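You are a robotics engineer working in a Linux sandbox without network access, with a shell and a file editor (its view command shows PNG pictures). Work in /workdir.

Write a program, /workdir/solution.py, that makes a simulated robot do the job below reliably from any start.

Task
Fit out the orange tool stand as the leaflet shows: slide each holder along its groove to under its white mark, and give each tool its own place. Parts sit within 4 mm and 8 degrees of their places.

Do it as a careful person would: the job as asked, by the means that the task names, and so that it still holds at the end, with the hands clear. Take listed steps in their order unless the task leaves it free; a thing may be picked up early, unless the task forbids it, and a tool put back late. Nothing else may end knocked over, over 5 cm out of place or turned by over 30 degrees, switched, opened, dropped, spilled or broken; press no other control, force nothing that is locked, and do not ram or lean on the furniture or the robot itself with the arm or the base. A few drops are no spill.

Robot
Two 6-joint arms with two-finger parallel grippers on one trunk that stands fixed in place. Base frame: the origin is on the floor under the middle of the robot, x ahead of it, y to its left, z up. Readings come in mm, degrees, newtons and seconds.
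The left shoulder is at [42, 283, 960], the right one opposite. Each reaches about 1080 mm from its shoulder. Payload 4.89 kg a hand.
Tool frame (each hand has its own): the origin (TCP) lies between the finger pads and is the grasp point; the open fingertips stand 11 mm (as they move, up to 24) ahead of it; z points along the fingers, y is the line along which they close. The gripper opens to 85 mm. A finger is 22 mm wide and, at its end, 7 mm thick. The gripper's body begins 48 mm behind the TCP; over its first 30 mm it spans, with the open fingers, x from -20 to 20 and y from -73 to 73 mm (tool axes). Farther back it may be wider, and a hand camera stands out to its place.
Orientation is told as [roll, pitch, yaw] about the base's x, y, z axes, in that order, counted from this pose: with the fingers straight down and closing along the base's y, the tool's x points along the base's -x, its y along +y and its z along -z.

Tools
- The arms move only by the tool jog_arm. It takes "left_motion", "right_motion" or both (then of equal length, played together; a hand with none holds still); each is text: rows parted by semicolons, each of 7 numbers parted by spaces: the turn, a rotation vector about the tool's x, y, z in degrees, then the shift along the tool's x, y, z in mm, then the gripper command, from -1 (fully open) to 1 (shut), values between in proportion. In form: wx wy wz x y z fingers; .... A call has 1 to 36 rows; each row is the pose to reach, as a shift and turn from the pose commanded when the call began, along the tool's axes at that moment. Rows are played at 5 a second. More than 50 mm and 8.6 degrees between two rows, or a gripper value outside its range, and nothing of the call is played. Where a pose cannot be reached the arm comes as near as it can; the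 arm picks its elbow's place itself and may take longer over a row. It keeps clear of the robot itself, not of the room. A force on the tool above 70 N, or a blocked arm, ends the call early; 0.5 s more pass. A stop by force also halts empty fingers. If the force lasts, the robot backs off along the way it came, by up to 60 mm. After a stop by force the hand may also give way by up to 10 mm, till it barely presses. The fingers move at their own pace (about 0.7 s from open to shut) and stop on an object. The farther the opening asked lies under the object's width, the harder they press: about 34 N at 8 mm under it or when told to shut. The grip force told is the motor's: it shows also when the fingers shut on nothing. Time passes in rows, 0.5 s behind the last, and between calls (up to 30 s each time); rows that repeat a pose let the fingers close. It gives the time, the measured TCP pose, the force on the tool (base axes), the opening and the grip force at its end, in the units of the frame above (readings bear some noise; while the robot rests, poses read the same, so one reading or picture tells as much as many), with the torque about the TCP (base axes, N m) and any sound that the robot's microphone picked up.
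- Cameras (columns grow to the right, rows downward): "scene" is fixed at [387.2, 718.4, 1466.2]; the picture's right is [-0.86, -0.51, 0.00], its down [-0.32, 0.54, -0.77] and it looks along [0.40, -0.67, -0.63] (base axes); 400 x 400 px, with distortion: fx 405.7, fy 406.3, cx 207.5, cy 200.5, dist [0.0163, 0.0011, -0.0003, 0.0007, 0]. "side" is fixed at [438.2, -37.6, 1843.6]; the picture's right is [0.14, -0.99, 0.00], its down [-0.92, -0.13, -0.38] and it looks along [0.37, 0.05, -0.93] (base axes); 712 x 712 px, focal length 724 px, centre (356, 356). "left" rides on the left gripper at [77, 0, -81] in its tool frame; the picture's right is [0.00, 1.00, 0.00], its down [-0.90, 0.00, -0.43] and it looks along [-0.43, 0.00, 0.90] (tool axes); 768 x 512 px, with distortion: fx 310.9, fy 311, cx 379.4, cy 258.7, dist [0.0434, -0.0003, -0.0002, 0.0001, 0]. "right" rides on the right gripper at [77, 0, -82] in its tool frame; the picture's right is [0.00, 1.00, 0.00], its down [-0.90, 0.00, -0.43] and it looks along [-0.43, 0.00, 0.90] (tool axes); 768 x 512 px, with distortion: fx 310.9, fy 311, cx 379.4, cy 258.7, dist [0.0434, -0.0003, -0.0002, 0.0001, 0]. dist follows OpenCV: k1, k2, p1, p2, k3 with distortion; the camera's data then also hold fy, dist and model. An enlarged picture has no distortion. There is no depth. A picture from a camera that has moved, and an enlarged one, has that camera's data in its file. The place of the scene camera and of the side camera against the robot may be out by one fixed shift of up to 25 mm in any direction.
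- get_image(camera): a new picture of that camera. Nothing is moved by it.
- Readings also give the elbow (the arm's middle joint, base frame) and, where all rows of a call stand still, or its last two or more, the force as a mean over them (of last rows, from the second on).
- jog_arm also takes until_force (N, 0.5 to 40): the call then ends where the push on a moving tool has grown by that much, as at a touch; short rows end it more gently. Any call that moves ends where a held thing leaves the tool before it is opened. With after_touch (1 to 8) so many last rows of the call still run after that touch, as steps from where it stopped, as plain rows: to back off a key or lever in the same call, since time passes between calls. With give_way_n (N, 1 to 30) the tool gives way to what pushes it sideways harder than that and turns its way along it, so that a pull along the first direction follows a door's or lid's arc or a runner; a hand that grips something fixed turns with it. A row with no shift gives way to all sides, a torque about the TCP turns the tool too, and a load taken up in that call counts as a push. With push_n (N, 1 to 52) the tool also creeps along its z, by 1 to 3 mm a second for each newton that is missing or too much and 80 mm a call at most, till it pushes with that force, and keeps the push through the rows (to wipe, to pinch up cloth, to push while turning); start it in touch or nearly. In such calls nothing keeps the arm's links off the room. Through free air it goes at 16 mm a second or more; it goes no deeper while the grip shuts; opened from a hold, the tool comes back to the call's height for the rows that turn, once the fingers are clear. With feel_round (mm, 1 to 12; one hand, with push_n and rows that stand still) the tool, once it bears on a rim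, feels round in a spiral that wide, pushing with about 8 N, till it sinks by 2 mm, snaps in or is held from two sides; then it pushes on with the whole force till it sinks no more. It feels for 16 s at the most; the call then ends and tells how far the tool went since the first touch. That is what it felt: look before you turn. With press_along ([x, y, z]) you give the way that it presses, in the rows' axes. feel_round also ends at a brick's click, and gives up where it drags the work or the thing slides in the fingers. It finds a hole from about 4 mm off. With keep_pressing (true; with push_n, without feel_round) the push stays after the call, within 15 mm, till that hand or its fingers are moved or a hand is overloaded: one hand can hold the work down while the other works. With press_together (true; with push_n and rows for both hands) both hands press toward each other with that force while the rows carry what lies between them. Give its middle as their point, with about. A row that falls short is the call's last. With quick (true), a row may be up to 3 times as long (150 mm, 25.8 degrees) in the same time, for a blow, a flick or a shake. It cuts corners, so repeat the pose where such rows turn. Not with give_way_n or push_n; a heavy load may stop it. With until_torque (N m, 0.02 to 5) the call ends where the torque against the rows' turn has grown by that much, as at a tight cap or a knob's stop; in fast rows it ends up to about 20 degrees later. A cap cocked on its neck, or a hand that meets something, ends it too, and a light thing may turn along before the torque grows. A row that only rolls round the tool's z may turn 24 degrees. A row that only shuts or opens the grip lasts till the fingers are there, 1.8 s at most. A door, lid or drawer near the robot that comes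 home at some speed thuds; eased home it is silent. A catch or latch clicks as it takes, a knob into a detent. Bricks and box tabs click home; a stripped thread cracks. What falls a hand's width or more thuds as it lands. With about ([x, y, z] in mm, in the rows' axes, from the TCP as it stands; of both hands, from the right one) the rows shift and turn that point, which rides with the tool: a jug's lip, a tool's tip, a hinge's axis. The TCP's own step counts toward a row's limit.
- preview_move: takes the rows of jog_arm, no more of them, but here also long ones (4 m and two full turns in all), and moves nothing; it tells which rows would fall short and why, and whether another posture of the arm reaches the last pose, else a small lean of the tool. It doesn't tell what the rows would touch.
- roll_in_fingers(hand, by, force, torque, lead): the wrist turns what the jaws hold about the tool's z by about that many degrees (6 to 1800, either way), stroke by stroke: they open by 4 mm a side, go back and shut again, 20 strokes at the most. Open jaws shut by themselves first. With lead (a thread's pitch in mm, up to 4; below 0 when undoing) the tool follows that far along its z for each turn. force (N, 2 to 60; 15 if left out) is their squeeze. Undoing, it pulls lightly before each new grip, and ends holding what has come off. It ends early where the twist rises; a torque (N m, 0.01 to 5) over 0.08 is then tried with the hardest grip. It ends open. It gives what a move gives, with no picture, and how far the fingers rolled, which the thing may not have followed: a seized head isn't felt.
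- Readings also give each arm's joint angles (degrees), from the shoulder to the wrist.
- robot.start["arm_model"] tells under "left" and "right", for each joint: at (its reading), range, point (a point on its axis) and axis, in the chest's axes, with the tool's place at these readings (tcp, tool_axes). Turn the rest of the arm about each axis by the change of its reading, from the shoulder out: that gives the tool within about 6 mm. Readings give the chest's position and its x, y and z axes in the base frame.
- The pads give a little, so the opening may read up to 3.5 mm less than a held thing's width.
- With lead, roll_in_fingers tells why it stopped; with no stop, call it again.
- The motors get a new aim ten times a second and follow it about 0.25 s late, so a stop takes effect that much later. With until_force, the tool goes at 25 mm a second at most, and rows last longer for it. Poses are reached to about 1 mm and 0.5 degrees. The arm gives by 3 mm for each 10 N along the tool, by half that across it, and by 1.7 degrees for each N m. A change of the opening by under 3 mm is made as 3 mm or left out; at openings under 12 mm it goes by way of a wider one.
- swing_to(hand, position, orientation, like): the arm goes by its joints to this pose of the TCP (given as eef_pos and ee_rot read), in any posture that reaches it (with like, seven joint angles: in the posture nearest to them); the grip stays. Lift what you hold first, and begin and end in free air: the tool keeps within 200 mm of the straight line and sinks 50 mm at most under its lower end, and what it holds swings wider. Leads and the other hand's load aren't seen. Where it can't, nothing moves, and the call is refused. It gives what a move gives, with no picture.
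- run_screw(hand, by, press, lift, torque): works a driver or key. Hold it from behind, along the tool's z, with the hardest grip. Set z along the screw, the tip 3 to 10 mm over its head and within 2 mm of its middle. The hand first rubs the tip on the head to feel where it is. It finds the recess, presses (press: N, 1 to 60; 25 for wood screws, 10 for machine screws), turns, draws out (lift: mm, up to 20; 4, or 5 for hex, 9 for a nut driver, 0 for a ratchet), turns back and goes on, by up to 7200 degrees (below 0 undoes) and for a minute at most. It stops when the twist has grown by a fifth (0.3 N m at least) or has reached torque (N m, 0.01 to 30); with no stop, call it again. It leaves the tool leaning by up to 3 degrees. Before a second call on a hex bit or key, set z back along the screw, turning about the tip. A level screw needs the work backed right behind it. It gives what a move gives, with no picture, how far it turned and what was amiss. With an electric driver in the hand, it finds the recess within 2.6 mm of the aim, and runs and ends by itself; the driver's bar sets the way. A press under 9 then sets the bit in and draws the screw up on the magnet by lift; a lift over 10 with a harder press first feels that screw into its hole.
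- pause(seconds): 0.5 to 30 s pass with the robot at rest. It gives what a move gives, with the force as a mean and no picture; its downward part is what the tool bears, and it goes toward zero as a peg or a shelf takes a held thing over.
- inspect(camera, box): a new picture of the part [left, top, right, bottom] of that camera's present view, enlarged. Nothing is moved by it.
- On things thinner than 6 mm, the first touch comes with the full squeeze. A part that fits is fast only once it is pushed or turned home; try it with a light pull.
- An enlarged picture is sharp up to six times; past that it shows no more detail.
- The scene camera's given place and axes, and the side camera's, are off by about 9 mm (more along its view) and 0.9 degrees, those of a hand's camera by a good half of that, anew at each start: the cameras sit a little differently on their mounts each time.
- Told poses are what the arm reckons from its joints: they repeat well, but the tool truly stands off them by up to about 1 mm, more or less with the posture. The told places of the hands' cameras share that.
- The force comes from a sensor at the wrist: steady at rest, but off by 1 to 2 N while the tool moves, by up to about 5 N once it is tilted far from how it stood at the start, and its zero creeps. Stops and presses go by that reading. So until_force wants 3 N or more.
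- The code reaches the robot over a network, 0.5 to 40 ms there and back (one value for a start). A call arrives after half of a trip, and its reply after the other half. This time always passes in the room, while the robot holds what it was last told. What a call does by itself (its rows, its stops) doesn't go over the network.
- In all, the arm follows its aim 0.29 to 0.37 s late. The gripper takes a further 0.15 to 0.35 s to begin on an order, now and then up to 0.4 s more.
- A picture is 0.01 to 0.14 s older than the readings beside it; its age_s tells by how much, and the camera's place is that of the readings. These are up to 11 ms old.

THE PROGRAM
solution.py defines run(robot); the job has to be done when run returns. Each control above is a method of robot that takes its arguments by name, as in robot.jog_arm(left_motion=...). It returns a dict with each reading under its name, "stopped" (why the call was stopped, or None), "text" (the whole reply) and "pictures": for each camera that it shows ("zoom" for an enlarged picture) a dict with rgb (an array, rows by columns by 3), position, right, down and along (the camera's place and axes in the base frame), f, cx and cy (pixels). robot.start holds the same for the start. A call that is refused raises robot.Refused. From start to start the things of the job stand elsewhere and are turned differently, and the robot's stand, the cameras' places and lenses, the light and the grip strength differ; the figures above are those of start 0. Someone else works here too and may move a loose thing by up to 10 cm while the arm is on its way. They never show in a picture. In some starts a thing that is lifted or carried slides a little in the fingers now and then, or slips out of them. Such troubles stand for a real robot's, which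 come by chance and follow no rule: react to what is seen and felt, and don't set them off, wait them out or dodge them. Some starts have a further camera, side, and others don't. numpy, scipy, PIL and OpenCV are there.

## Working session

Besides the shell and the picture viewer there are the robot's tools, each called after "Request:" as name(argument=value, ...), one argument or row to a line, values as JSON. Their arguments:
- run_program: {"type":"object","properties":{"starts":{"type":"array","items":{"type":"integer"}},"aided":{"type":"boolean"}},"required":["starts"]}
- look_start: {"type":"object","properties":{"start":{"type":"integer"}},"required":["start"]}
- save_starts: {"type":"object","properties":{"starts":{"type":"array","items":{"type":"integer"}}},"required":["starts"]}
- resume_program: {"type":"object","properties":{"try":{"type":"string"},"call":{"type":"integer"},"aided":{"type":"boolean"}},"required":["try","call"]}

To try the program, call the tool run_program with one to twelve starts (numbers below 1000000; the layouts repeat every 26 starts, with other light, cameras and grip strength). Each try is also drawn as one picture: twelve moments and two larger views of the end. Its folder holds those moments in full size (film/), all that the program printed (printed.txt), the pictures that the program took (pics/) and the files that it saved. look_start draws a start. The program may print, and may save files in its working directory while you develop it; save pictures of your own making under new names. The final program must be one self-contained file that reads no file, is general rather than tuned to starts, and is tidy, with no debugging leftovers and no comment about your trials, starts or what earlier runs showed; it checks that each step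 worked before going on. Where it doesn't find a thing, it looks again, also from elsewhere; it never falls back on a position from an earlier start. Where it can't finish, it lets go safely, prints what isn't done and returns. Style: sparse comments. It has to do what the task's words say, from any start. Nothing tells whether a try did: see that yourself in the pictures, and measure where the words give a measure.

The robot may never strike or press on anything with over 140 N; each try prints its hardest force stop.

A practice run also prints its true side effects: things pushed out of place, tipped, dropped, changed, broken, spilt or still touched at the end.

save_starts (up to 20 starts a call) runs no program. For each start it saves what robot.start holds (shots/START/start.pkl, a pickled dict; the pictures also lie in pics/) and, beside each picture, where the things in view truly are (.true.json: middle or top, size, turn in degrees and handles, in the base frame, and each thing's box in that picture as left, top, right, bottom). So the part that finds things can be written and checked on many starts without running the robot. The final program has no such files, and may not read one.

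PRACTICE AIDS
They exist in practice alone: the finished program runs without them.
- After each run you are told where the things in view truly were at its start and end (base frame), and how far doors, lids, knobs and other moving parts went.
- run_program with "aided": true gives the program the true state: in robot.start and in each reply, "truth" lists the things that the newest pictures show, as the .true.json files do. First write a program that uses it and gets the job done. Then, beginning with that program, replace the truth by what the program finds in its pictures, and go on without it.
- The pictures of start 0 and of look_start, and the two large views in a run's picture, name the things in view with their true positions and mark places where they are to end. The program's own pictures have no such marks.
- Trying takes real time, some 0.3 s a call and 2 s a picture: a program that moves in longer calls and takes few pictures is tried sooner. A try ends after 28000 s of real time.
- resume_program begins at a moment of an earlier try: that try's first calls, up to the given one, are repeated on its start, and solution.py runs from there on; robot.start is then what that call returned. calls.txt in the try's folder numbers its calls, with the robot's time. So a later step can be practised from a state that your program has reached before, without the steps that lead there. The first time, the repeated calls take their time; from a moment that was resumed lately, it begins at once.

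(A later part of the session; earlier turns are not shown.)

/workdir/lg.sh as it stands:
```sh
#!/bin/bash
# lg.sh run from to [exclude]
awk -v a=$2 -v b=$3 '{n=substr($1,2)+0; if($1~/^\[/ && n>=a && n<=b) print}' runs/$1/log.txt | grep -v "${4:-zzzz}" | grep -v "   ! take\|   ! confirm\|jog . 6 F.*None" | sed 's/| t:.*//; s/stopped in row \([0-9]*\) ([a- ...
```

```bash
cd /workdir; sed -n 330,620p src/j_job.py
```

```text
            free = norm(apply(spots, [part.shape.middle]) - swept[:, :3]) - swept[:, 3] - part.shape.radius
            room = np.minimum(room, free.min(axis=1, initial=200) + 5)
            tools, rise = self.seats(arm, spots)
            keep = np.flatnonzero((room > 10) & (rise < drop))[:800]
            rating = Rating(self, arm, part, lifts(tools[keep]), arm.opening, arm.opening + SPARE, CLEAR, bends=[bend])
            cost = rating.cost + 3 * (1 - room[keep] / 55) ** 2 + 20 * rating.blocked.any(axis=1) + rise[keep] / 3
            best = []
            for i in np.argsort(cost + self.rng.uniform(0, 1, len(cost)))[:24]:
                if cost[i] < 20:
                    with self.turn_of(step):
                        onward = direct_pick(self, part, spots[keep[i]], places)
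                    best.append((onward is None, cost[i] + (onward.cost if onward else 0), i))
            if best:
                useless, _, i = min(best)
                return spots[keep[i]], rating.q[0, i], not useless

    def set_down(self, arm, spot):
        if spot is None:
            raise Trouble(f"there is no room to put the {arm.load.name} down")
        part, (T, above, _) = arm.load, spot
        self.go(arm, above)
        self.sight_load(arm, arm.look())
        seat = self.seats(arm, T[None])[0][0]
        arm.line(shift(0, 0, 7) @ seat, 5, until_force=5)
        arm.line(shift(0, 0, -2) @ seat, 0.6, until_force=3)
        self.let_go(arm)
        part.T = T

    def hand_over(self, giver, places):
        """Passes the load to the other hand, and back if need be. Returns the arm that holds it as its place needs."""
        for _ in range(3):
            q, pick, suits = handover(self, giver, places)
            self.go(giver, q)
            self.sight_load(giver, giver.look())
            pick.arm.asked = pick.ready
            pick.arm.travel(pick.start, self.bodies())
            self.grasp(pick)
            self.let_go(giver, APART)
            self.park(giver)
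            giver = pick.arm
            self.sight_load(giver, giver.look())
            if suits:
                break
        return giver

    def move_aside(self, part, swept, depth=0):
        pick = any_pick(self, part, self.step_of[part].tried)
        if pick is None or (pick.blockers and depth > 1):
            return self.nudge(part, depth + 1)
        if pick.blockers:
            return self.move_aside(pick.blockers[0], np.vstack([swept, pick.swept]), depth + 1)
        self.take(pick)
        self.set_down(pick.arm, self.free_spot(pick.arm, swept))

    def nudge(self, part, depth=0):
        """Pushes a part that cannot be taken toward where it can, with the fingers or else with a long tool."""
        ways, costs = landings(self, part)
        plans = [stroke(self, arm, part, ways, costs) for arm in self.arms if len(ways)]
        if len(ways) and not any(plans):
            picks = {arm: list(rakes(self, arm, part)) for arm in self.arms}
            plans = [stroke(self, arm, part, ways, costs, picks[arm]) for arm in self.arms if picks[arm]]
        plan = cheapest(plans)
        if plan is None:
            raise Stuck(f"the {part.name} is out of reach")
        arm, rake = plan.arm, plan.rake
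        if plan.blockers and depth < 2:
            return self.move_aside(plan.blockers[0], arm.balls(plan.q, WIDE_OPEN).reshape(-1, 4), depth + 1)
        if rake:
            self.take(rake)
            self.sight_load(arm, arm.look())
            rake.hold = arm.hold
            plan = stroke(self, arm, part, ways, costs, [rake]) or plan
        self.go(arm, plan.q[0], None if rake else 0)
        start, end, away = plan.tools[[1, 4, -1]]
        if rake:
            self.sight_load(arm, arm.look())
            tip = rake.part.shape.low[2] * EZ
            start, end, away = plan.tools[[1, 4, -1]] @ shift(apply(rake.hold, tip) - apply(arm.hold, tip))
        if not arm.line(start, 4, until_force=4):
            arm.line(shift(0, 0, 3) @ arm.aim)
        arm.line(shift(end[:3, 3] - start[:3, 3]) @ arm.aim, 3, until_force=7)
        arm.line(shift(-6 * unit(plan.way)) @ arm.aim)
        arm.line(shift(away[:3, 3] - end[:3, 3]) @ arm.aim, 15)
        part.T = shift(plan.way) @ part.T
        if rake:
            self.set_down(arm, self.free_spot(arm))
        self.lose(part)

    def fetch(self, step):
        """Takes the step's part in a way that suits its place, after moving it or what is in the way if need be."""
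        choosy = True
        for _ in range(8):
            for part in self.parts.values():
                if part.T is None and (part is step.part or part.last_seen is not None):
                    self.seek(part)
            places = step.options(self)
            best = cheapest(place.pick() for place in places)
            if best is None:
                break
            direct = best if step.amiss else direct_pick(self, step.part, step.part.T, places, step.tried)
            if direct and choosy and direct.cost > best.cost + 9 + 6 * len(direct.blockers):
                direct = None
            pick = direct or pick_by_hole(self, step.part, step.tried) or any_pick(self, step.part, step.tried)
            if pick is None:
                self.nudge(step.part)
                continue
            hindered = pick if direct or pick.blockers else best
            if hindered.blockers:
                self.move_aside(hindered.blockers[0], hindered.swept)
                continue
            self.take(pick)
            if direct:
                return pick.arm
            spot, choosy = self.free_spot(pick.arm), False
            if spot is None or not spot[-1]:
                return self.hand_over(pick.arm, places)
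            self.set_down(pick.arm, spot)
        raise Stuck(f"there is no way to take the {step.part.name} to its place")

    def bring(self, arm, step):
        """Carries the load to the start of its way."""
        hands = step.part.model.symmetries @ inv(arm.hold)
        rating = Rating(self, arm, step.part, step.path[:, None] @ hands, arm.opening, arm.opening + SPARE, CLEAR,
                        step.carried(self))
        i = np.argmin(rating.cost)
        if rating.cost[i] == np.inf or rating.blocked[i].any():
            raise Trouble(f"the {step.part.name} is held the wrong way")
        arm.hold = inv(hands[i])
        self.go(arm, rating.q[0, i])

    def push(self, part, points, way, opening):
        """Pushes a hung part along a way with the fingertips, at the first point they get at, or clears the room."""
        along, length = unit(way), norm(way)
        turns = np.array([swing(EZ, along) @ turn(EZ, spin) @ turn(EY, tilt)
                          for spin in range(0, 360, 10) for tilt in range(-100, 101, 10)])
        edge = 11 * np.clip(3 * turns[:, :3, 0] @ along, -1, 1)[:, None] * EX + fingertip(opening) * EZ
        turns[:, :3, 3] = apply(part.T, points[0]) - 25 * along - np.einsum("nij,nj->ni", turns[:, :3, :3], edge)
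        for _ in range(8):
            balls = moved(inv(part.T) @ turns, gripper(opening))
            gap = part.shape.distance(balls[..., :3]) - balls[..., 3]
            turns[:, :3, 3] += gap.min(axis=1)[:, None] * along
        turns = turns[(gap[:, :FINGER_BALLS].min(axis=1) < 0.2) & (gap[:, FINGER_BALLS:].min(axis=1) > 2)]
        tools = np.array([shift(d * along) @ turns for d in np.linspace(-12, length, int(length / 40) + 2)])
        tools = np.concatenate([tools[:1] @ shift(0, 0, -CLEAR), tools])
        slant, choices = 1 - turns[:, :3, 2] @ along, []
        for arm in self.arms:
            rating = Rating(self, arm, part, tools, opening, opening, CLEAR)
            cost = rating.cost + 0.5 * arm.parked + (2 * slant + 20 * turns[:, 2, 1] ** 2 if opening else slant ** 2)
            choices.append((cost.min(), arm, rating, np.argmin(cost)))
        cost, arm, rating, i = min(choices, key=lambda choice: choice[0])
        if cost == np.inf:
            return points[1:] and self.push(part, points[1:], way, opening)
        if rating.blockers(i):
            return self.move_aside(rating.blockers(i)[0], arm.balls(rating.q[:, i], opening).reshape(-1, 4))
        self.go(arm, rating.q[0, i], opening)
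        self.touched = True
        arm.reach(tools[1, i])
        arm.line(shift((length + 12) * along) @ arm.aim, 4, until_force=12)
        gone = np.clip((arm.T[:3, 3] - turns[i, :3, 3]) @ along, 0, None)
        part.move(shift(gone * along) @ part.T)
        arm.line(shift(-6 * along) @ arm.aim)
        arm.line(arm.aim @ shift(0, 0, -CLEAR), 15)

    def faces(self, arm, step):
        """Whether the camera has a near view of the part, and one from the front unless it is far off its place."""
        camera = arm.T @ CAMERA
        x, y, z = apply(inv(camera), step.part.middle)
        sideways = abs(unit(step.part.middle - camera[:3, 3]) @ self.board.T[:3, 1])
        framed = z < 280 and abs(x) < 0.6 * z and -0.55 * z < y < 0.3 * z
        return framed and (sideways < 0.55 or abs(step.error()[1]) > 10)

    def check(self, step, anew=False):
        """Finds the part near where it was left on the stand, from more sides if need be."""
        part, views = step.part, []
        arm = next((arm for arm in self.arms if self.faces(arm, step)), None)
        for _ in range(3):
            if views or anew or arm is None:
                front = (1, 0, -0.9), (0, 0.2, 0.3)
                _, arm, q = self.vantage(self.arms, part.middle[None], np.ones(1), 190, views, *front)
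                if arm is None:
                    break
                self.go(arm, q, WIDE_OPEN)
            if arm.asked < WIDE_OPEN and self.roomy(arm, arm.q, WIDE_OPEN):
                arm.grip(WIDE_OPEN)
            views.append(arm.look())
            if step.find(self, views[-1]):
                return
        self.lose(part)
        raise Trouble(f"the {part.name} is not on the stand")

    def settle(self, step):
        """Checks a part on the stand and pushes it to its place if it is short of it. Tools that rattle in a rack
        make it wander, so a filled rack is steadied by a touch first."""
        self.check(step)
        for _ in range(4):
            if step.correction() is not None and step.part.contents and "rack" in step.part.name:
                self.push(step.part, [(step.part.shape.low[0], 0, step.flank[1])], 2 * self.board.T[:3, 0], 0)
                self.check(step)
            if step.correction() is not None:
                self.push(step.part, *step.correction())
                self.check(step)
        if step.amiss or step.off(4, 8):
            self.check(step, anew=True)
        if step.amiss or step.off(4, 8):
            step.part.placed = not step.amiss
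            distance, degrees = step.part.off(step.goal)
            raise Trouble(f"the {step.part.name} is {distance:.0f} mm and {degrees:.0f} degrees off its place")

    def do(self, step):
        part = step.part
        if not part.placed:
            if step.trouble and isinstance(step, Stow):
                self.settle(self.step_of[step.support])
            arm = self.fetch(step)
            step.tried.append(arm.pick)
            self.bring(arm, step)
            try:
                step.deliver(self, arm)
            except Dropped:
                part.T, arm.load = arm.T @ arm.hold, None
            if arm.load:
                self.let_go(arm)
            part.placed = self.touched = True
        self.settle(step)

    def lower(self, arm):
        """Takes the load straight down until it touches or the arm has no more room."""
        tools = np.array([shift(0, 0, -z) @ arm.T for z in range(0, 400, 5)])
        q = joints(arm.hand, tools, np.sign(arm.q[4]))
        free = ~np.isnan(q[:, 0]) & (gaps(arm.balls(q, arm.opening + SPARE), self.bodies(arm.load)).min(axis=1) > 2)
        arm.line(tools[max(np.argmin(np.r_[free, False]) - 1, 0)], 5, until_force=6)

    def recover(self, trouble):
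        """Frees the hands after a trouble."""
        for arm in self.arms:
            for attempt in range(5):
                try:
                    if arm.load and not isinstance(trouble, Dropped) and attempt < 4:
                        self.set_down(arm, self.free_spot(arm))
                    elif arm.load and not isinstance(trouble, Dropped):
                        self.lower(arm)
                        arm.grip(arm.opening + SPARE)
                except Trouble as further:
                    trouble = further
            if arm.load:
                part, arm.load = arm.load, None
                part.T = arm.T @ arm.hold
                self.lose(part)

    def work(self, step):
        """Tries a step until it is done or patience is used up."""
        patience = 6
        while patience > 0 and (step.support is self.board or step.support.placed):
            try:
                self.do(step)
                step.trouble = None
                return
            except Trouble as trouble:
                step.trouble, patience = trouble, patience - trouble.weight
                self.recover(trouble)
        step.trouble = step.trouble or f"the {step.support.name} is not up"

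    def fit_out(self):
        """Does the steps in their order, then goes over them until all is seen to hold without a touch."""
        self.survey()
        for panel in self.panels:
            if len(panel) == 3:
                self.arrange(panel)
            for step in panel:
                self.work(step)
        for _ in range(3):
            self.touched = False
            racks = [step for step in self.steps[::-1] if "rack" in step.part.name and step.part.placed]
            for step in self.steps + racks:
                self.work(step)
            if not self.touched:
                break
        for arm in self.arms:
            self.park(arm)
        for step in self.steps:
            if step.trouble:
                print(f"Not done: the {step.part.name}, because {step.trouble}.")


def run(robot):
    try:
        Fitter(robot).fit_out()
    except Trouble as trouble:
        print(f"The stand is not fitted out, because {trouble}.")
```

```bash
cd /workdir; cat su.py t65.py t40.py; cat mock.py | head -120; cat mall.sh
```

```text
exec(open('/workdir/mock.py').read().split("if __"+"name__")[0])
def setup(s):
    B,P=layout(s); r=Mock(s); w=Sim(r); w.robot=r; w.B,w.P,w.out=B,P,[]; w.survey(); return w
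def restore(run,n):
    s=shot(run,n); r=Mock(int(run.split('start')[1])%26); w=Sim(r); w.robot=r; w.B,w.P,w.out=s['board'],{k:T for k,(T,_) in s['parts'].items()},[]; w.survey()
    for k,(_,p) in s['parts'].items(): w.parts[k].placed=p
    arm=w.left if s['hand']=='left' else w.right
    for a in w.arms:
        a.q=s['q'] if a is arm else a.rest; a.T=a.aim=r.T[a.hand]=tool_poses(a.hand,a.q)[0]; r.r[a.hand+'_joint angles']=np.insert(a.q,2,0)
    arm.opening=arm.asked=s['opening']
    if s['load']: arm.load,arm.hold=w.parts[s['load']],s['hold']; arm.asked-=11; r.width[arm.hand]=s['opening']+1.5
    return w,arm,s
exec(open('/workdir/ds.py').read())
run=sys.argv[1]; ims=[]
for n in map(int,sys.argv[2:]):
    (v,),B=views(run,[n]); im=(255*(v.rgb[...,::-1]/255.)**0.7).astype(np.uint8).copy()
    for name,T,lim in (('shelf',np.eye(4),((208,460),(-245,245),(0,110))),('leaf',shift(211,0,123)@turn(EY,27.8),((0,60),(-252,252),(-10,305)))):
        C=np.array(list(itertools.product(*lim)),float)
        for a,b in itertools.combinations(C,2):
            if (a!=b).sum()==1:
                P=apply(B@T,np.linspace(a,b,150)); P=P[(P-v.T[:3,3])@v.T[:3,2]>20]
                for p in v.project(P):
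                    if np.abs(p).max()<2000: cv2.circle(im,(int(p[0]),int(p[1])),1,(0,255,0) if name=='leaf' else (255,255,0),-1)
    cv2.putText(im,str(n),(3,14),0,0.5,(255,255,0),1); ims.append(im); print(n,apply(inv(B),v.T[:3,3]))
mont(ims,'/tmp/m.png',2)
exec(open('/workdir/lib.py').read())
# t40.py run x y z half n...  : crops round a base-frame point, with all modelled parts overlaid
run=sys.argv[1]; P=np.array(list(map(float,sys.argv[2:5]))); half=float(sys.argv[5]); ims=[]
for i in map(int,sys.argv[6:]):
    s=shot(run,i); v=s['view']; c=v.project(P[None])[0]; r=half*v.f/norm(P-v.T[:3,3])
    lo=np.maximum(c-r,0).astype(int); hi=np.minimum(c+r,v.size).astype(int)
    if (hi-lo).min()<10: continue
    k=380/max(hi-lo); im=(255*(v.rgb[...,::-1]/255.)**0.7).astype(np.uint8); im=cv2.resize(im[lo[1]:hi[1],lo[0]:hi[0]],None,fx=k,fy=k,interpolation=cv2.INTER_CUBIC)
    if not os.environ.get('BARE'):
      n=shot(run,i+1)
      for name,(T,_) in n['parts'].items():
        if T is None or name==n['load']: continue
        sh=SHAPES['peg' if 'peg' in name else name]; j=sh.visible(apply(inv(T),v.T[:3,3]))
        for p in (v.project(apply(T,sh.points[j]))-lo+0.5)*k-0.5:
            if np.abs(p).max()<1000: cv2.circle(im,(int(p[0]*16),int(p[1]*16)),12,(0,255,0),-1,cv2.LINE_AA,4)
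    im=im[::-1,::-1].copy(); cv2.putText(im,str(i),(3,14),0,0.5,(255,255,0),1)
    ims.append(cv2.copyMakeBorder(im,0,380-im.shape[0],0,380-im.shape[1],0))
mont(ims,'/tmp/m.png',4)
exec(open('/workdir/lib.py').read())
class Mock:
    def __init__(self,s=0):
        self.start=pickle.load(open(f'/workdir/shots/{s}/start.pkl','rb')); self.r={k:v for k,v in self.start.items() if k!='pictures'}; self.width={h:0 for h in HANDS}; self.rows=0; self.calls=0; self.bad=[]
        self.T={h:pose(Rotation.from_euler('xyz',self.r[h+'_ee_rot'],degrees=True).as_matrix(),self.r[h+'_eef_pos'])@FINGERS_DOWN for h in HANDS}
    def jog_arm(self,**k):
        h='left' if 'left_motion' in k else 'right'; rows=np.array([list(map(float,r.split())) for r in k[h+'_motion'].split(';')]); self.rows+=len(rows)+2.5; self.calls+=1
        P=self.T[h]@twists(rows[:,:6]); prev=self.T[h]
        for T in P:
            d,a=apart(prev,T); prev=T
            if d>50 or a>8.6: raise RuntimeError(f'row too long {d} {a}')
        q=joints(h,P,np.sign(self.r[h+'_joint angles'][5]))
        if np.isnan(q).any():
            global LEAST_BEND; LEAST_BEND-=1; q=joints(h,P,np.sign(self.r[h+'_joint angles'][5])); LEAST_BEND+=1
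        if np.isnan(q).any(): self.bad.append('unreachable')
        T=self.T[h]=P[-1]; r=self.r
        r[h+'_eef_pos']=T[:3,3]; r[h+'_ee_rot']=Rotation.from_matrix((T@inv(FINGERS_DOWN))[:3,:3]).as_euler('xyz',degrees=True)
        if not np.isnan(q[-1,0]): r[h+'_joint angles']=np.insert(q[-1],2,0)
        o=42.5*(1-rows[-1,6]); r[h+'_opening']=max(o,self.width[h]-1.5); r['stopped']=None
        return r
    class Refused(Exception): pass
    def swing_to(self,hand,position,orientation,like):
        r=self.r; self.calls+=1; self.rows+=10; self.swings=getattr(self,'swings',0)+1
        r[hand+'_eef_pos'],r[hand+'_ee_rot'],r[hand+'_joint angles']=position,orientation,like; self.T[hand]=tool_poses(hand,np.delete(like,2))[0]; r['stopped']=None; return r
def layout(s):
    P={}; pegs=['inner peg','outer peg']
    for n,T in true_poses(s):
        if n=='peg':
            if any(apart(P[k],T)[0]<5 for k in P if 'peg' in k): continue
            n=pegs.pop(0)
        P[n]=T
    return true_stand(s),P
class Sim(Fitter):
    def survey(self):
        for b in self.fixed.values(): b.T=self.B
        for n,p in self.parts.items(): p.T=self.P.get(n)
        self.choose_rests()
    def confirm(self,*a): pass
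    def sight_load(self,arm,v): arm.load.T=arm.T@arm.hold
    def sight_board(self,v,near): return self.board.T
    def sight_holder(self,v,h,near): return h.T
    def check(self,step,anew=False):
        if isinstance(step,Hang): step.part.move(self.board.T@hung(step.part.name,(inv(self.board.T)@step.part.T)[1,3]))
    def lose(self,p): self.out.append(f'~{p.name.split()[0]}{apply(inv(self.B),p.middle)[:2].astype(int)}')
    def seek(self,p): raise Trouble(f'no {p.name}')
    def grasp(self,p):
        self.robot.width[p.arm.hand]=p.width; self.out.append(f'{"H" if p.arm.other.load else p.part.name.split()[0]}:{p.arm.hand[0]}{p.cost:.0f}{"f" if p.arm.q[4]<0 else ""}'); super().grasp(p)
    def let_go(self,arm,*a):
        self.robot.width[arm.hand]=0; super().let_go(arm,*a)
        if arm.q[4]<0: self.out.append('f')
    def set_down(self,arm,*a):
        p=arm.load; super().set_down(arm,*a); self.out.append(f'>{apply(inv(self.B),p.middle)[:2].astype(int)}')
    def recover(self,t): self.out.append('?'+str(t)[4:40]+'?'); super().recover(t)
    def push(self,*a):
        super().push(*a); self.out.append('push')
Arm.look=lambda *a,**k: None
Arm.feel=lambda self,d: self.line(shift(45*d)@self.aim)
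def _lower(self,shop,arm):
    tool=self.sight(shop,arm); arm.reach(tool(shift(0,0,self.depth+6)@self.place)); arm.line(tool(self.place),5)
Lower.deliver=_lower
def simulate(B,P,tag):
    global print
    r=Mock(tag if isinstance(tag,int) else 0); w=Sim(r); w.robot=r; w.B,w.P,w.out=B,P,[]; t=time.time(); _p=print
    print=lambda *a: w.out.append('!!'+str(a[0]).split('because')[-1]) if 'is not up' not in a[0] else None
    try: w.fit_out()
    except Trouble as e: w.out.append('CRASH '+str(e))
    finally:
        print=_p; print(tag,f'{time.time()-t:.0f}s sim{r.rows/5:.0f} calls{r.calls}',' '.join(w.out),set(r.bad) or '', 'LEFT',[n for n,p in w.parts.items() if not p.placed],flush=True)
    return w
if __name__=='__main__':
    for s in map(int,sys.argv[1:]): simulate(*layout(s),s)
#!/bin/bash
cd /workdir; printf '%s\n' "$@" | OMP_NUM_THREADS=1 xargs -P 2 -I{} sh -c 'timeout 900 python3 mock.py {} > /tmp/mock_{}.txt 2>&1'; for s in "$@"; do (head -1 /tmp/mock_$s.txt; tail -n +2 /tmp/mock_$s.txt | tail -4) | cut -c1-${W:-700}; done
```

```bash
cd /workdir; sed -i 's/lambda k, r, w, s: log(. check./lambda k, r, w, s, **kw: log('"'"' check'"'"'/' dev_log.py; grep -n "'check'" dev_log.py; ./lg.sh 041_start155 262 480 "look\|   find\|jog" | cut -c1-170
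```

```text
59:_wrap(Fitter, 'check', None, lambda k, r, w, s, **kw: log(' check', s.part.name, s.error(), np.array(s.part.off(s.goal)), _ag()))
[271 found beech rack [1033.71 -632.89 750.15] [-162.46 -40.4 -43.08 158.81 384.62 42.28]
[271 nudge beech rack [-162.46 -40.4 -43.08 158.81 384.62 42.28]
[271 stroke left None
[271 stroke right None
[271 stroke left None
[271 stroke right cost -22.9 way [-88. -16. 0.] tip [194. 391. 20.]->[46. 363. 20.] z [0.51 0.31 -0.8 ] rake [-0.24 0.23 -0.94] []
[271 take blue tool right cost 1.3 w 24.6 z [0.01 -0.71 -0.71] x [0.01 -0.71 0.71]
[274 confirm blue tool [0.14 -0.36 0.01 -0.02 -0.58 0.39] 0.73
[281 grasped right 24.8 [2.1 -2. -1.8]
[281 held 24.8 [2.1 -2. -1.8]
[282 hold [-0.21 3.92 0.19 -3.84 0.02 2.85] 2 0.78 best 0.78/146
[282 stroke right cost -22.2 way [-84. -12. 0.] tip [193. 389. 20.]->[49. 369. 20.] z [0.44 0.22 -0.87] rake [-0.36 0.43 -0.83] []
[285 hold [0.32 -0.3 0.15 0.19 0.17 -0.14] 2 0.78 best 0.78/152
[291 hold [-4.55 -21.85 -2.36 7.81 -2.13 3.93] 38 0.37 best 0.75/152
[291 set_down
[294 hold [-0.3 -0.08 -2.93 -0.32 -0.66 -0.13] 2 0.72 best 0.72/127
[296 let_go blue tool [-165.78 -365.44 10.07]
[298 put blue tool [280.29 -314.75 750.18] [23.98 -114.21 -114.21 -165.78 -365. 10.65]
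[298 seek beech rack
[307 found beech rack [1008.65 -568.09 749.75] [-160.46 -45.28 -42.25 93.96 359.89 41.88]
[307 take beech rack right cost 34.6 w 44.0 z [0.15 -0.01 -0.99] x [0.85 0.51 0.13]
[309 confirm beech rack [-0.03 0.07 -0.05 0.04 0.03 -0.28] 0.93
[316 ! grasp the fingers missed the beech rack
[316 ! do the fingers missed the beech rack
[316 DO beech rack
[316 seek beech rack
[324 found beech rack [1007.63 -566.14 750.11] [-162.63 -39.86 -43.07 92.05 358.58 42.25]
[324 nudge beech rack [-162.63 -39.86 -43.07 92.05 358.58 42.25]
[324 stroke left None
[324 stroke right None
[324 stroke left None
[324 stroke right cost -12.4 way [-46. -15. 0.] tip [142. 374. 20.]->[45. 343. 20.] z [0.4 0.33 -0.85] rake [-0.32 0.08 -0.94] []
[324 take blue tool right cost 2.0 w 24.6 z [-0.65 -0.29 -0.71] x [-0.65 -0.29 0.71]
[326 confirm blue tool [0.13 -0.43 0.03 1.21 -0.09 0.11] 0.76
[333 grasped right 24.8 [1.5 0.5 -2.6]
[333 held 24.8 [1.5 0.5 -2.6]
[334 hold [0.16 0.14 -1.04 -0.01 0.12 0.34] 2 0.79 best 0.80/145
[334 stroke right cost -13.5 way [-47. -21. 0.] tip [123. 373. 19.]->[46. 337. 19.] z [0.71 0.11 -0.7 ] rake [-0. 0.22 -0.98] []
[336 hold [0.81 0.04 1.26 0.07 0.34 -0.16] 2 0.79 best 0.79/145
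[341 hold [-0.98 -8.68 0.34 2.94 -0.38 0.75] 2 0.73 best 0.80/151
[341 set_down
[344 hold [-0.53 -0.03 -0.83 0.04 -0.25 -0.12] 2 0.80 best 0.80/141
[346 let_go blue tool [-162.99 330.75 10.52]
[348 put blue tool [985.34 -317.48 750.21] [87.45 -25.02 -25.02 -162.78 330.34 10.65]
[348 seek beech rack
[356 found beech rack [985.8 -526.62 749.91] [-165.49 -32.6 -43.85 52.63 336.54 42.05]
[356 take beech rack right cost 35.4 w 44.0 z [-0.11 -0.18 -0.98] x [0.93 0.32 -0.16]
[359 confirm beech rack [-0.09 -0.19 -0.01 0.25 -0.01 0.08] 0.79
[365 ! arrived the beech rack left the fingers
[365 ! grasp the beech rack left the fingers
[365 ! do the beech rack left the fingers
[365 DO beech rack
[365 seek beech rack
[373 found beech rack [984.11 -521.96 749.64] [-168.18 -24.38 -44.35 48.16 334.45 41.77]
[373 nudge beech rack [-168.18 -24.38 -44.35 48.16 334.45 41.77]
[373 stroke left None
[373 stroke right cost -2.6 way [-13. -13. 0.] tip [63. 342. 32.]->[38. 316. 32.] z [-0.17 0.13 -0.98] rake None []
[378 seek beech rack
[386 found beech rack [969.44 -499.31 749.77] [-169.82 -18.61 -44.75 25.58 319.55 41.91]
[386 take beech rack right cost 42.3 w 44.0 z [-0.13 -0.12 -0.98] x [0.84 0.51 -0.17]
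[388 confirm beech rack [-0.38 -0.76 -0.16 0.35 -0.15 -0.06] 0.78
[394 ! arrived the beech rack left the fingers
[394 ! grasp the beech rack left the fingers
[394 ! do the beech rack left the fingers
[394 DO beech rack
[394 seek beech rack
[403 found beech rack [976.49 -516.87 749.62] [-168.19 -24.15 -44.78 42.92 326.84 41.77]
[403 take beech rack right cost 38.5 w 44.0 z [-0.12 -0.14 -0.98] x [0.84 0.52 -0.18]
[405 confirm beech rack [-0.39 -0.55 -0.12 0.18 -0.26 -0.14] 0.88
[412 ! grasp the fingers missed the beech rack
[412 ! do the fingers missed the beech rack
[412 DO beech rack
[412 seek beech rack
[420 found beech rack [976.22 -506.53 749.76] [-167.56 -26.76 -44.09 32.73 326.75 41.89]
[420 take beech rack right cost 39.8 w 44.0 z [-0.1 -0.17 -0.98] x [0.78 0.59 -0.19]
[423 confirm beech rack [-0.3 0.04 -0.12 -0.02 -0.06 -0.28] 0.84
[429 ! arrived the beech rack left the fingers
[429 ! grasp the beech rack left the fingers
[429 ! do the beech rack left the fingers
[429 DO beech rack
[429 seek beech rack
[438 found beech rack [972.77 -499.08 749.84] [-170.18 -18.2 -44.9 25.32 323. 41.97]
[438 take beech rack right cost 48.4 w 44.0 z [-0.13 -0.15 -0.98] x [0.81 0.55 -0.19]
[440 confirm beech rack [-0.07 -0.46 -0.03 0.03 0.13 0.03] 0.83
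[447 ! grasp the fingers missed the beech rack
[447 ! do the fingers missed the beech rack
[447 DO beech rack
[447 seek beech rack
[455 found beech rack [977.49 -498.79 749.96] [-171.59 -11.87 -44.9 25.22 327.32 42.08]
[455 take beech rack right cost 53.0 w 44.0 z [-0.18 -0.15 -0.97] x [0.85 0.47 -0.23]
[458 confirm beech rack [-0.25 -0.51 -0.04 0.08 -0.14 0.18] 0.80
[465 ! grasp the fingers missed the beech rack
[465 ! do the fingers missed the beech rack
[465 DO inner peg
[465 seek beech rack
[474 found beech rack [980.21 -499.3 750.22] [-171.91 -9.99 -45.31 25.63 329.93 42.35]
[474 take inner peg right cost 3.4 w 13 z [0.36 -0.68 -0.64] x [0.3 -0.56 0.77]
[476 confirm inner peg [0.14 -0.13 0.48 -0.42 -0.13 -0.89] 0.82
```

```bash
cd /workdir; cat src/i_plan.py
```

```text
# ---------------------------------------------------------------- choosing a grasp

CLEAR, BACK, APART = 32.0, 60.0, 100.0


class Rating:
    """The cost of each of many ways for the tool, and the loose parts that block it. tools has a row for each
    station of the ways; at the last one the fingers open and draw back, by a length or a shift. carried are the load's
    gaps to the bodies."""

    def __init__(self, shop, arm, part, tools, closed, opened, back, carried=FAR, margin=4, bends=(1, -1)):
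        self.bodies, stations, count = shop.bodies(part), len(tools), tools.shape[1]
        loose = np.array([isinstance(body, Part) and not body.placed and body.name != "disc" for body in self.bodies])
        back = np.c_[np.zeros((count, 3)), -back * tools[-1, :, :3, 2] if np.isscalar(back) else back]
        self.tools = np.concatenate([tools, [twists(share * back) @ tools[-1] for share in (0, 0.4, 1)]])
        q = np.hstack([joints(arm.hand, self.tools, bend).reshape(stations + 3, count, 6) for bend in bends])
        live = np.all(np.abs(np.diff(q, axis=0)) < 40, axis=(0, 2))
        gap, promise = np.tile(np.full((count, len(loose)), carried), (len(bends), 1)), np.where(live, 0.0, -np.inf)
        for k in dict.fromkeys([stations, stations - 1, len(q) - 1, *range(len(q))]):
            index = np.flatnonzero(live)
            balls = arm.balls(q[k, index], np.broadcast_to(closed if k < stations else opened, count)[index % count])
            balls[:, LINKS, 3] += margin
            gap[index] = np.minimum(gap[index], gaps(balls, self.bodies))
            least = gap[index][:, ~loose].min(axis=1)
            if k in (0, stations - 1, len(q) - 1):
                least = np.minimum(least, arm.own_gap(balls, arm.other.rest) + margin + 2)
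            live[index] = least > 2
            promise[index] += np.minimum(least, 2) + 30 * live[index]
        blocked = (gap < 3) & loose
        tight = 3 * np.clip(1 - gap / [6 if body.name == "bench" else 14 for body in self.bodies], 0, 1) ** 2
        cost = tight.sum(axis=1) + 6 * blocked.sum(axis=1) + 3 * strain(q).max(axis=0) ** 2 + 3 * (q[0, :, 4] < 0)
        bend = np.where(live, -1e4 + cost, -promise).reshape(len(bends), count).argmin(axis=0)
        best = bend * count + np.arange(count)
        self.q, self.blocked, self.promise = q[:, best], blocked[best], promise[best]
        self.cost = np.where(live, cost, np.inf)[best]

    def blockers(self, index):
        return [body for body, blocked in zip(self.bodies, self.blocked[index]) if blocked]


def lifts(T):
    return np.array([shift(0, 0, z) @ T for z in (50, 25, 0)])


class Options:
    """The best way to use each of a part's grasps along a path, among the part's symmetries."""

    def __init__(self, shop, arm, part, path, back, carried=FAR, wanted=True, blindness=None):
        T, width, _ = part.model.grasps
        self.arm, self.part, self.wanted = arm, part, np.flatnonzero((width > THIN) & wanted)
        self.count = len(part.model.symmetries)
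        self.hands = (part.model.symmetries @ T[self.wanted, None]).reshape(-1, 4, 4)
        width = np.repeat(width[self.wanted], self.count)
        self.rating = Rating(shop, arm, part, path[:, None] @ self.hands, width, width + SPARE, back, carried)
        if blindness:
            self.rating.cost += blindness(self.rating.tools[1] @ CAMERA)
        clear = np.where(self.rating.blocked.any(axis=1), np.inf, self.rating.cost)
        self.cost, self.clear_cost = np.full((2, len(T)), np.inf)
        self.cost[self.wanted] = self.rating.cost.reshape(-1, self.count).min(axis=1)
        self.clear_cost[self.wanted] = clear.reshape(-1, self.count).min(axis=1)

    def best(self, grasp):
        first = np.searchsorted(self.wanted, grasp) * self.count
        return first + np.argmin(self.rating.cost[first:first + self.count])

    def pick(self, extra=0, *onward):
        """The cheapest pick, or None, given further costs of the grasps and the options where the part is to go."""
        _, width, own = self.part.model.grasps
        cost = own + extra + sum(options.cost for options in (self, *onward))
        k = np.argmin(cost)
        if cost[k] < np.inf:
            hand, ratings = self.hands[self.best(k)], [(options.rating, options.best(k)) for options in (self, *onward)]
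            return Pick(self.arm, self.part, cost[k], hand, inv(hand), width[k], ratings)


class Pick:
    """How an arm takes a part: hand is the tool's pose in the part's frame, hold the part's in the tool's once the
    fingers have shut, back the shift from which it comes, away the poses that lift the part out."""

    def __init__(self, arm, part, cost, hand, hold, width, ratings, ready=None):
        self.arm, self.part, self.cost, self.hand, self.hold, self.width = arm, part, cost, hand, hold, width
        rating, index = ratings[0]
        self.ready = ready or min(width + SPARE, WIDE_OPEN)
        way = inv(rating.tools[-3, index]) @ rating.tools[:, index]
        self.start, self.back, self.away = rating.q[-1, index], way[-1, :3, 3], way[-5::-1]
        self.blockers = list(dict.fromkeys(body for rating, index in ratings for body in rating.blockers(index)))
        self.q = np.vstack([rating.q[:, index] for rating, index in ratings])

    @property
    def swept(self):
        """The balls that must stay clear."""
        return self.arm.balls(self.q, self.width + SPARE, moved(self.hold, self.part.model.balls)).reshape(-1, 4)


def cheapest(plans):
    return min(filter(None, plans), key=lambda plan: plan.cost, default=None)


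def direct_pick(shop, part, T, places, tried=()):
    """The best grasp of a part lying at T that also suits its place, given each arm's options there."""
    return cheapest(Options(shop, arm, part, lifts(T), BACK, wanted=place.cost < np.inf)
                    .pick(0.3 * arm.parked + shunned(tried, arm, part.model.grasps[0]), place)
                    for arm, place in zip(shop.arms, places))


def shunned(tried, arm, hands):
    """A cost for the tool poses that are turned much like those of picks that were tried before."""
    return sum(1.5 * (np.einsum("sij,nij->ns", (pick.part.model.symmetries @ pick.hand)[:, :3, :3], hands[:, :3, :3])
                      .max(axis=1) > 2.9) for pick in tried if pick.arm is arm)


def any_pick(shop, part, tried=()):
    """The best grasp by which a part can be taken from where it is and set down again. If need be it is skewed,
    or off to one side so that the fingers draw the part in as they shut."""
    model, rng, picks = part.model, shop.rng, []
    (grasps, width, _), own = model.grasps, model.lifting_costs
    limit = np.array([24, 10, 24, 5, 28, 3, 1.0])

    def refine(arm, k, spin, skew):
        """Rates grasps with rows of a twist and how steep the way back is. Returns variants of the best."""
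        side = np.minimum(np.abs(skew[:, 4]), (WIDE_OPEN - 8 - width[k]) / 2)
        opened = np.minimum(width[k] + SPARE + 1.8 * side, WIDE_OPEN)
        deeper = skew[:, 5] + fingertip(width[k]) - fingertip(width[k] + 2 * side)
        skewed = np.c_[skew[:, :4], np.sign(skew[:, 4]) * side, deeper]
        square = model.symmetries[spin] @ grasps[k]
        tools = part.T @ square @ twists(skewed)
        keep = np.flatnonzero(tools[:, 2, 2] < 0.05)
        keep = keep[reachable(arm.hand, tools[keep])][:2000]
        if not len(keep):
            return None
        k, spin, skew, side, opened = k[keep], spin[keep], skew[keep], side[keep], opened[keep]
        skewed, square, tools = skewed[keep], square[keep], tools[keep]
        hands, held, up = inv(part.T) @ tools, square @ twists(skewed * (0, 1, 0, 1, 0, 1)), np.abs(skew[:, 6:])
        back = BACK * unit(up * EZ - (1 - up) * tools[:, :3, 2])
        fingers = moved(hands, gripper(opened))
        leaving = np.c_[back @ part.T[:3, :3], 0 * k][:, None]
        passing = [fingers[:, j::2] + share * leaving for j, share in enumerate((0.2, 0.45))]
        fingers = np.concatenate([fingers, *passing, moved(held, gripper(width[k] + 4)[:, FINGER_BALLS:])], axis=1)
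        scrape = np.maximum(0.5 - np.min(model.walls.distance(fingers[..., :3]) - fingers[..., 3], axis=1), 0)
        lifted = shift(0, 0, 20) @ tools
        way = np.array([twists(np.c_[0 * back, back]) @ lifted, lifted, tools])
        rating = Rating(shop, arm, part, way, width[k], opened, back, margin=0)
        cost = rating.cost + own[k] + (norm(skew[:, :3] * (1, 0, 0.7)) / 8) ** 2 + side / 3 + up[:, 0]
        toppling = (side / 8) ** 2 + (14 * (tools[:, 2, 1] + 0.02 * skewed[:, 4])) ** 2
        cost += shunned(tried, arm, hands) + part.tippy * toppling
        cost[scrape > 0] = np.inf
        order = np.lexsort((3 * scrape - rating.promise, cost))
        i = order[0]
        if cost[i] < np.inf:
            picks.append(Pick(arm, part, cost[i], hands[i], inv(held[i]), width[k[i]], [(rating, i)], opened[i]))
        firsts = order[np.sort(np.unique((k * 100 + spin)[order], return_index=True)[1])]
        order = np.tile(np.r_[order[:8], firsts[:16]], 30)
        change = limit * rng.normal(size=(len(order), 7))
        change *= rng.choice([0, 0.04, 0.12, 0.4], (len(order), 1), p=[0.04, 0.32, 0.32, 0.32])
        return k[order], spin[order], np.clip(skew[order] + change, -limit, limit)

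    count = 60000
    trials = {arm: (rng.integers(len(grasps), size=count), rng.integers(len(model.symmetries), size=count),
                    limit * rng.uniform(-1, 1, (count, 7)) * rng.choice([0, 0.3, 1], (count, 1))) for arm in shop.arms}
    for rounds in range(22):
        trials = {arm: refine(arm, *trial) for arm, trial in trials.items() if trial}
        if picks and cheapest(picks).cost < 3 + 1.5 * rounds:
            break
    return cheapest(picks)


def pick_by_hole(shop, disc, tried):
    """A disc that lies flat is too wide for the fingers, so one of them goes into its hole."""
    if disc.name != "disc" or abs(disc.T[2, 2]) < 0.95:
        return None
    width, ready, picks = 43, 50, []
    down = shift(0, 0, -3.5 * np.sign(disc.T[2, 2])) @ turn(EX, 180 * (disc.T[2, 2] > 0))
    hands = np.array([S @ shift(0, 28.5, 0) @ down @ turn(EZ, spin) @ turn(EY, tilt) @ shift(0, 0, -fingertip(width))
                      for S in disc.model.symmetries for spin in (0, 180) for tilt in (-4, 0, 4)])
    for arm in shop.arms:
        rating = Rating(shop, arm, disc, lifts(disc.T)[:, None] @ hands, width, ready, BACK)
        cost = rating.cost + shunned(tried, arm, hands)
        i = np.argmin(cost)
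        if cost[i] < np.inf:
            picks.append(Pick(arm, disc, cost[i], hands[i], inv(hands[i]), width, [(rating, i)], ready))
    return cheapest(picks)


def crushes(shop, part, ways):
    """For each way that a part is shifted: how deep it gets into fixed bodies, and how many loose parts it meets."""
    bodies, balls = shop.bodies(part), moved(part.T, part.model.balls[::1 + len(part.model.balls) // 30])
    shifts = np.c_[ways, 0 * ways[:, 0]][:, None]
    least = np.min([gaps(balls + share * shifts, bodies) for share in np.linspace(0, 1, 11)[1:]], axis=0)
    depth = np.minimum(gaps(balls[None], bodies), 0) - least
    loose = np.array([body in shop.loose_parts() for body in bodies])
    return depth[:, ~loose].max(axis=1, initial=0), np.sum(depth[:, loose] > 2, axis=1)


def landings(shop, part):
    """Shifts along the bench after which a part could be taken, and their costs."""
    (grasps, width, own), rng, rows, count = part.model.grasps, shop.rng, [], 150000
    back = inv(shop.board.T)
    for arm in shop.arms:
        k, spin = rng.integers(len(grasps), size=count), rng.integers(len(part.model.symmetries), size=count)
        ways = rng.normal(size=(count, 3)) * (1, 1, 0) * rng.choice([45, 130], (count, 1))
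        yaws, ends = rng.normal(size=(count, 1)) * rng.choice([0, 40], (count, 1)), part.middle + ways
        tools = twists(np.c_[yaws * EZ, ends]) @ shift(-part.middle) @ part.T @ part.model.symmetries[spin] @ grasps[k]
        keep = (tools[:, 2, 2] < -0.2) & (width[k] > THIN) & (norm(ways) > 20) & shop.over_bench(ends, 45)
        keep = np.flatnonzero(keep)
        keep = keep[~shop.board.shape.hides(apply(back, part.middle), apply(back, ends[keep]))]
        keep = keep[reachable(arm.hand, tools[keep])][:6000]
        rating = Rating(shop, arm, part, tools[None, keep], width[k[keep]], width[k[keep]] + SPARE, BACK, margin=1)
        cost = rating.cost + own[k[keep]] + np.abs(yaws[keep, 0]) / 4
        rows.append(np.c_[ways[keep], cost][cost < np.inf][:1000])
    ways, cost = np.vstack(rows)[:, :3], np.vstack(rows)[:, 3]
    depth, met = crushes(shop, part, ways)
    return ways, cost + 3 * depth + 8 * met + 8 / np.sum(cdist(ways, ways) < 15, axis=1)


class Stroke(NamedTuple):
    """A push along the bench: the tool's poses and joint angles all through it, and the part's shift."""
    cost: float
    arm: Arm
    tools: np.ndarray
    q: np.ndarray
    way: np.ndarray
    rake: Pick
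    blockers: list


def rakes(shop, arm, part):
    """Picks by which the longest tool on the bench stands far out from the fingers, at various slants."""
    tools = [other for other in shop.loose_parts() if "tool" in other.name and other is not part]
    for tool in sorted(tools, key=lambda tool: tool.shape.low[2])[:1]:
        tips = apply(inv(tool.model.grasps[0]), [tool.shape.low[2] * EZ])[:, 0]
        slant = np.degrees(np.arctan2(tips[:, 0], tips[:, 2])) // 15
        cost = np.where(norm(tips) > 40 - tool.shape.low[2], 30 - norm(tips) / 5, np.inf)
        options = Options(shop, arm, tool, lifts(tool.T), BACK)
        picks = [options.pick(np.where(slant == k, cost, np.inf)) for k in range(-7, 7)]
        yield from filter(None, picks)


def stroke(shop, arm, part, ways, costs, rakes=()):
    """The best push of a part toward its landings, with the shut fingers or with the tip of one of the rakes, which are
    picks. A centre that stands is toppled."""
    rng, model, count, opening = shop.rng, part.model, 150000, rakes[0].width if rakes else 0
    loads = np.array([moved(rake.hold, rake.part.model.balls) for rake in rakes] or [np.zeros((0, 4))])
    tips = np.array([apply(rake.hold, rake.part.shape.low[2] * EZ) for rake in rakes] or [fingertip(0) * EZ])
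    pushers = np.array([np.vstack([load, gripper(opening)]) for load in loads])
    own = np.array([rake.cost / 3 for rake in rakes] or [0])
    balance, ground, tippy = apply(part.T, model.balance), shop.board.T[2, 3], part.tippy

    def remaining(shifts):
        return np.min(cdist(shifts, ways) / 3 + costs, axis=1)

    def rate(k, x):
        """Rates rows of the tool's turn, the tip's start from the part's balance, the way and the share of straight up
        in coming and going. Returns the best stroke and variants of the best rows."""
        x[:, 6:9] *= np.minimum(150 / norm(x[:, 6:8]), 1)[:, None] * (1, 1, 0)
        T, way = twists(np.c_[x[:, :3], balance + x[:, 3:6]]), x[:, 6:9]
        ahead, up = np.einsum("nij,nj->ni", T[:, :3, :3], tips[k]), x[:, 9:].clip(0, 1)
        tools = np.array([T] * 5)
        back = 45 * unit(up * EZ - (1 - up) * unit(ahead))
        tools[..., :3, 3] += np.array([back, 0 * way, way / 3, way / 1.5, way]) - ahead
        keep = (unit(ahead)[:, 2] < -0.15) & (balance[2] + x[:, 5] > ground + 2) & reachable(arm.hand, tools[1])
        keep = np.flatnonzero(keep)[:2500]
        if not len(keep):
            return None, None
        k, x, tools, back, way = k[keep], x[keep], tools[:, keep], back[keep], way[keep]
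        balls, along, rows = moved(tools[1], pushers[k]), unit(way), np.arange(len(k))
        nearest = np.argsort(part.shape.distance(apply(inv(part.T), balls[..., :3])) - balls[..., 3])
        balls = balls[rows[:, None], nearest[:, :16]]

        def gap(shifts):
            return part.shape.height(apply(inv(part.T), balls[..., :3] + shifts[:, None])) - balls[..., 3]

        scrape = np.maximum(3 - np.min([gap(share * back) for share in (0, 0.25, 0.5)], axis=(0, 2)), 0)
        idle = np.zeros((len(k), 1))
        for _ in range(4):
            idle += gap(idle * along).min(axis=1, keepdims=True).clip(0, 30)
        touch, first = gap(idle * along).min(axis=1), gap(idle * along).argmin(axis=1)
        square = np.clip((touch - gap((idle + 6) * along).min(axis=1)) / 6, 0, 1) * (touch < 1.5)
        point, pushed = balls[rows, first, :3] + idle * along, np.maximum(norm(way) - idle[:, 0], 0)
        if tippy:
            gain = 3 * np.minimum(pushed, 15) * square ** 2 * np.clip((point[:, 2] - ground) / 50, 0.5, 1)
        else:
            lever = np.cross(point - balance, along)[:, 2]
            gain = pushed * square ** 2 * np.exp(-(lever / (0.3 * part.shape.radius)) ** 2)
        depth, met = crushes(shop, part, (45 if tippy else pushed[:, None]) * along)
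        progress = remaining(np.zeros((1, 3))) - remaining(gain[:, None] * along)
        carried = np.min([gaps(moved(row, loads[k]), shop.bodies(part)) for row in tools], axis=0)
        rating = Rating(shop, arm, part, tools, opening, opening, back - 10 * along, carried + 1, margin=1)
        cost = rating.cost / 2 + own[k] - progress + depth / 3 + 4 * met + norm(way) / 40
        flaw = scrape + np.maximum(depth - 9, 0) + np.maximum(2 - progress, 0) + (gain < 5) * (1 + touch / 5)
        order = np.lexsort((flaw - rating.promise, np.where(flaw > 0, np.inf, cost)))
        n, best = order[0], None
        if flaw[n] == 0 and cost[n] < np.inf:
            rake = rakes[k[n]] if rakes else None
            blockers = [body for body in rating.blockers(n) if not rake or body is not rake.part]
            blockers = (rake.blockers if rake else []) + blockers
            best = Stroke(cost[n], arm, rating.tools[:, n], rating.q[:, n], gain[n] * along[n], rake, blockers)
        firsts = order[np.sort(np.unique(k[order], return_index=True)[1])]
        order = np.tile(np.r_[order[:12], firsts[:8], order[12:120:9]], 25)
        size = rng.choice([0, 0.15, 0.5, 1.5], (len(order), 1), p=[0.05, 0.3, 0.35, 0.3])
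        x = x[order] + size * rng.normal(size=(len(order), 10)) * (8, 8, 8, 4, 4, 5, 6, 6, 0, 0.2)
        x[:, 6:8] *= np.exp(0.5 * size * rng.normal(size=size.shape))
        return best, (k[order], x)

    chance = np.exp(-(norm(ways) / 3 + costs - remaining(np.zeros((1, 3)))) / 10)
    way = ways[rng.choice(len(ways), count, p=chance / chance.sum())] * rng.uniform(0.1, 1.2, (count, 1))
    way += rng.normal(size=(count, 3)) * (15, 15, 0)
    start = rng.normal(size=(count, 3)) * (6, 6, 12)
    start -= unit(way) * rng.uniform(10, 10 + (12 if tippy else part.shape.radius), (count, 1))
    trials = rng.integers(len(tips), size=count), np.c_[random_turns(count, rng), start, way, rng.random(count)]
    strokes = []
    for _ in range(28):
        best, trials = rate(*trials) if trials else (None, None)
        strokes.append(best)
    return cheapest(strokes)


def hand_gaps(hand, opening, hands, widths):
    """How far a hand that lets go and draws back keeps from each of other hands that come to take hold."""
    def swept(width):
        return np.concatenate([gripper(width + SPARE)[..., ::2, :], gripper(width)[..., 1::2, :],
                               moved(shift(0, 0, -40), gripper(width + SPARE)[..., 1::2, :])], axis=-2)

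    mine = moved(hand, swept(opening))
    return np.array([(cdist(balls[:, :3], mine[:, :3]) - balls[:, 3:] - mine[:, 3]).min()
                     for balls in moved(hands, swept(widths))])


def handover(shop, giver, places):
    """Where the giver holds its load out, how the other arm takes it, and whether that suits the load's place.
    If it does not, it lets the giver take the load back in a way that does."""
    taker, part, rng = giver.other, giver.load, shop.rng
    grasps, width, own = part.model.grasps
    back, onward = (own + places[shop.arms.index(arm)].clear_cost for arm in (giver, taker))
    k = np.unique(np.r_[np.argsort(onward)[:100], rng.choice(np.flatnonzero(width > THIN), 500)])
    hands = part.model.symmetries[rng.integers(len(part.model.symmetries), size=len(k))] @ grasps[k]

    def crowding(hand, opening):
        gap = hand_gaps(hand, opening, hands, width[k])
        return np.where(gap > 5, 4 * np.clip(1 - gap / 30, 0, 1), np.inf)

    returned = [own[k] + 20 + back[j] + crowding(grasps[j], width[j]) for j in np.argsort(back)[:24:4]]
    cost = np.min([onward[k], *returned], axis=0)
    cost += crowding(inv(giver.hold), giver.opening)
    if cost.min() == np.inf:
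        raise Trouble(f"the {part.name} cannot be passed from hand to hand")
    chance = np.exp(-cost + cost.min())
    i = rng.choice(len(k), 40000, p=chance / chance.sum())
    T = shop.board.T @ twists(np.c_[random_turns(len(i), rng),
                                    rng.uniform((*BENCH_LOW + (60, 130), 100), (0, 500, 400), (len(i), 3))])
    keep = np.flatnonzero(reachable(giver.hand, T @ inv(giver.hold)) & reachable(taker.hand, T @ hands[i]))[:1500]
    i, T = i[keep], T[keep]
    carried = gaps(moved(T, part.model.balls + (0, 0, 0, 20)), shop.bodies(part))
    giving = Rating(shop, giver, part, (T @ inv(giver.hold))[None], giver.opening, giver.opening + SPARE, APART,
                    carried, margin=15)
    taking = Rating(shop, taker, part, (T @ hands[i])[None], width[k[i]], width[k[i]] + SPARE, APART, margin=15)
    a, b = (arm.balls(q, WIDE_OPEN)[:, LINKS] for arm, q in ((giver, giving.q[0]), (taker, taking.q[0])))
    free = np.minimum(ball_gaps(a[:, :33], b), ball_gaps(a, b[:, :33])) > 50
    cost = cost[i] + giving.cost + taking.cost + T[:, 2, 3] / 100 + norm((giving.q[0] - giver.q) * STRIDE) / 1000
    cost = np.where(free & ~giving.blocked.any(axis=1) & ~taking.blocked.any(axis=1), cost, np.inf)
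    if cost.min(initial=np.inf) == np.inf:
        raise Trouble(f"there is no room to pass the {part.name} from hand to hand")
    n = np.argmin(cost)
    pick = Pick(taker, part, cost[n], hands[i[n]], inv(hands[i[n]]), width[k[i[n]]], [(taking, n)])
    return giving.q[0, n], pick, onward[k[i[n]]] < np.inf
```

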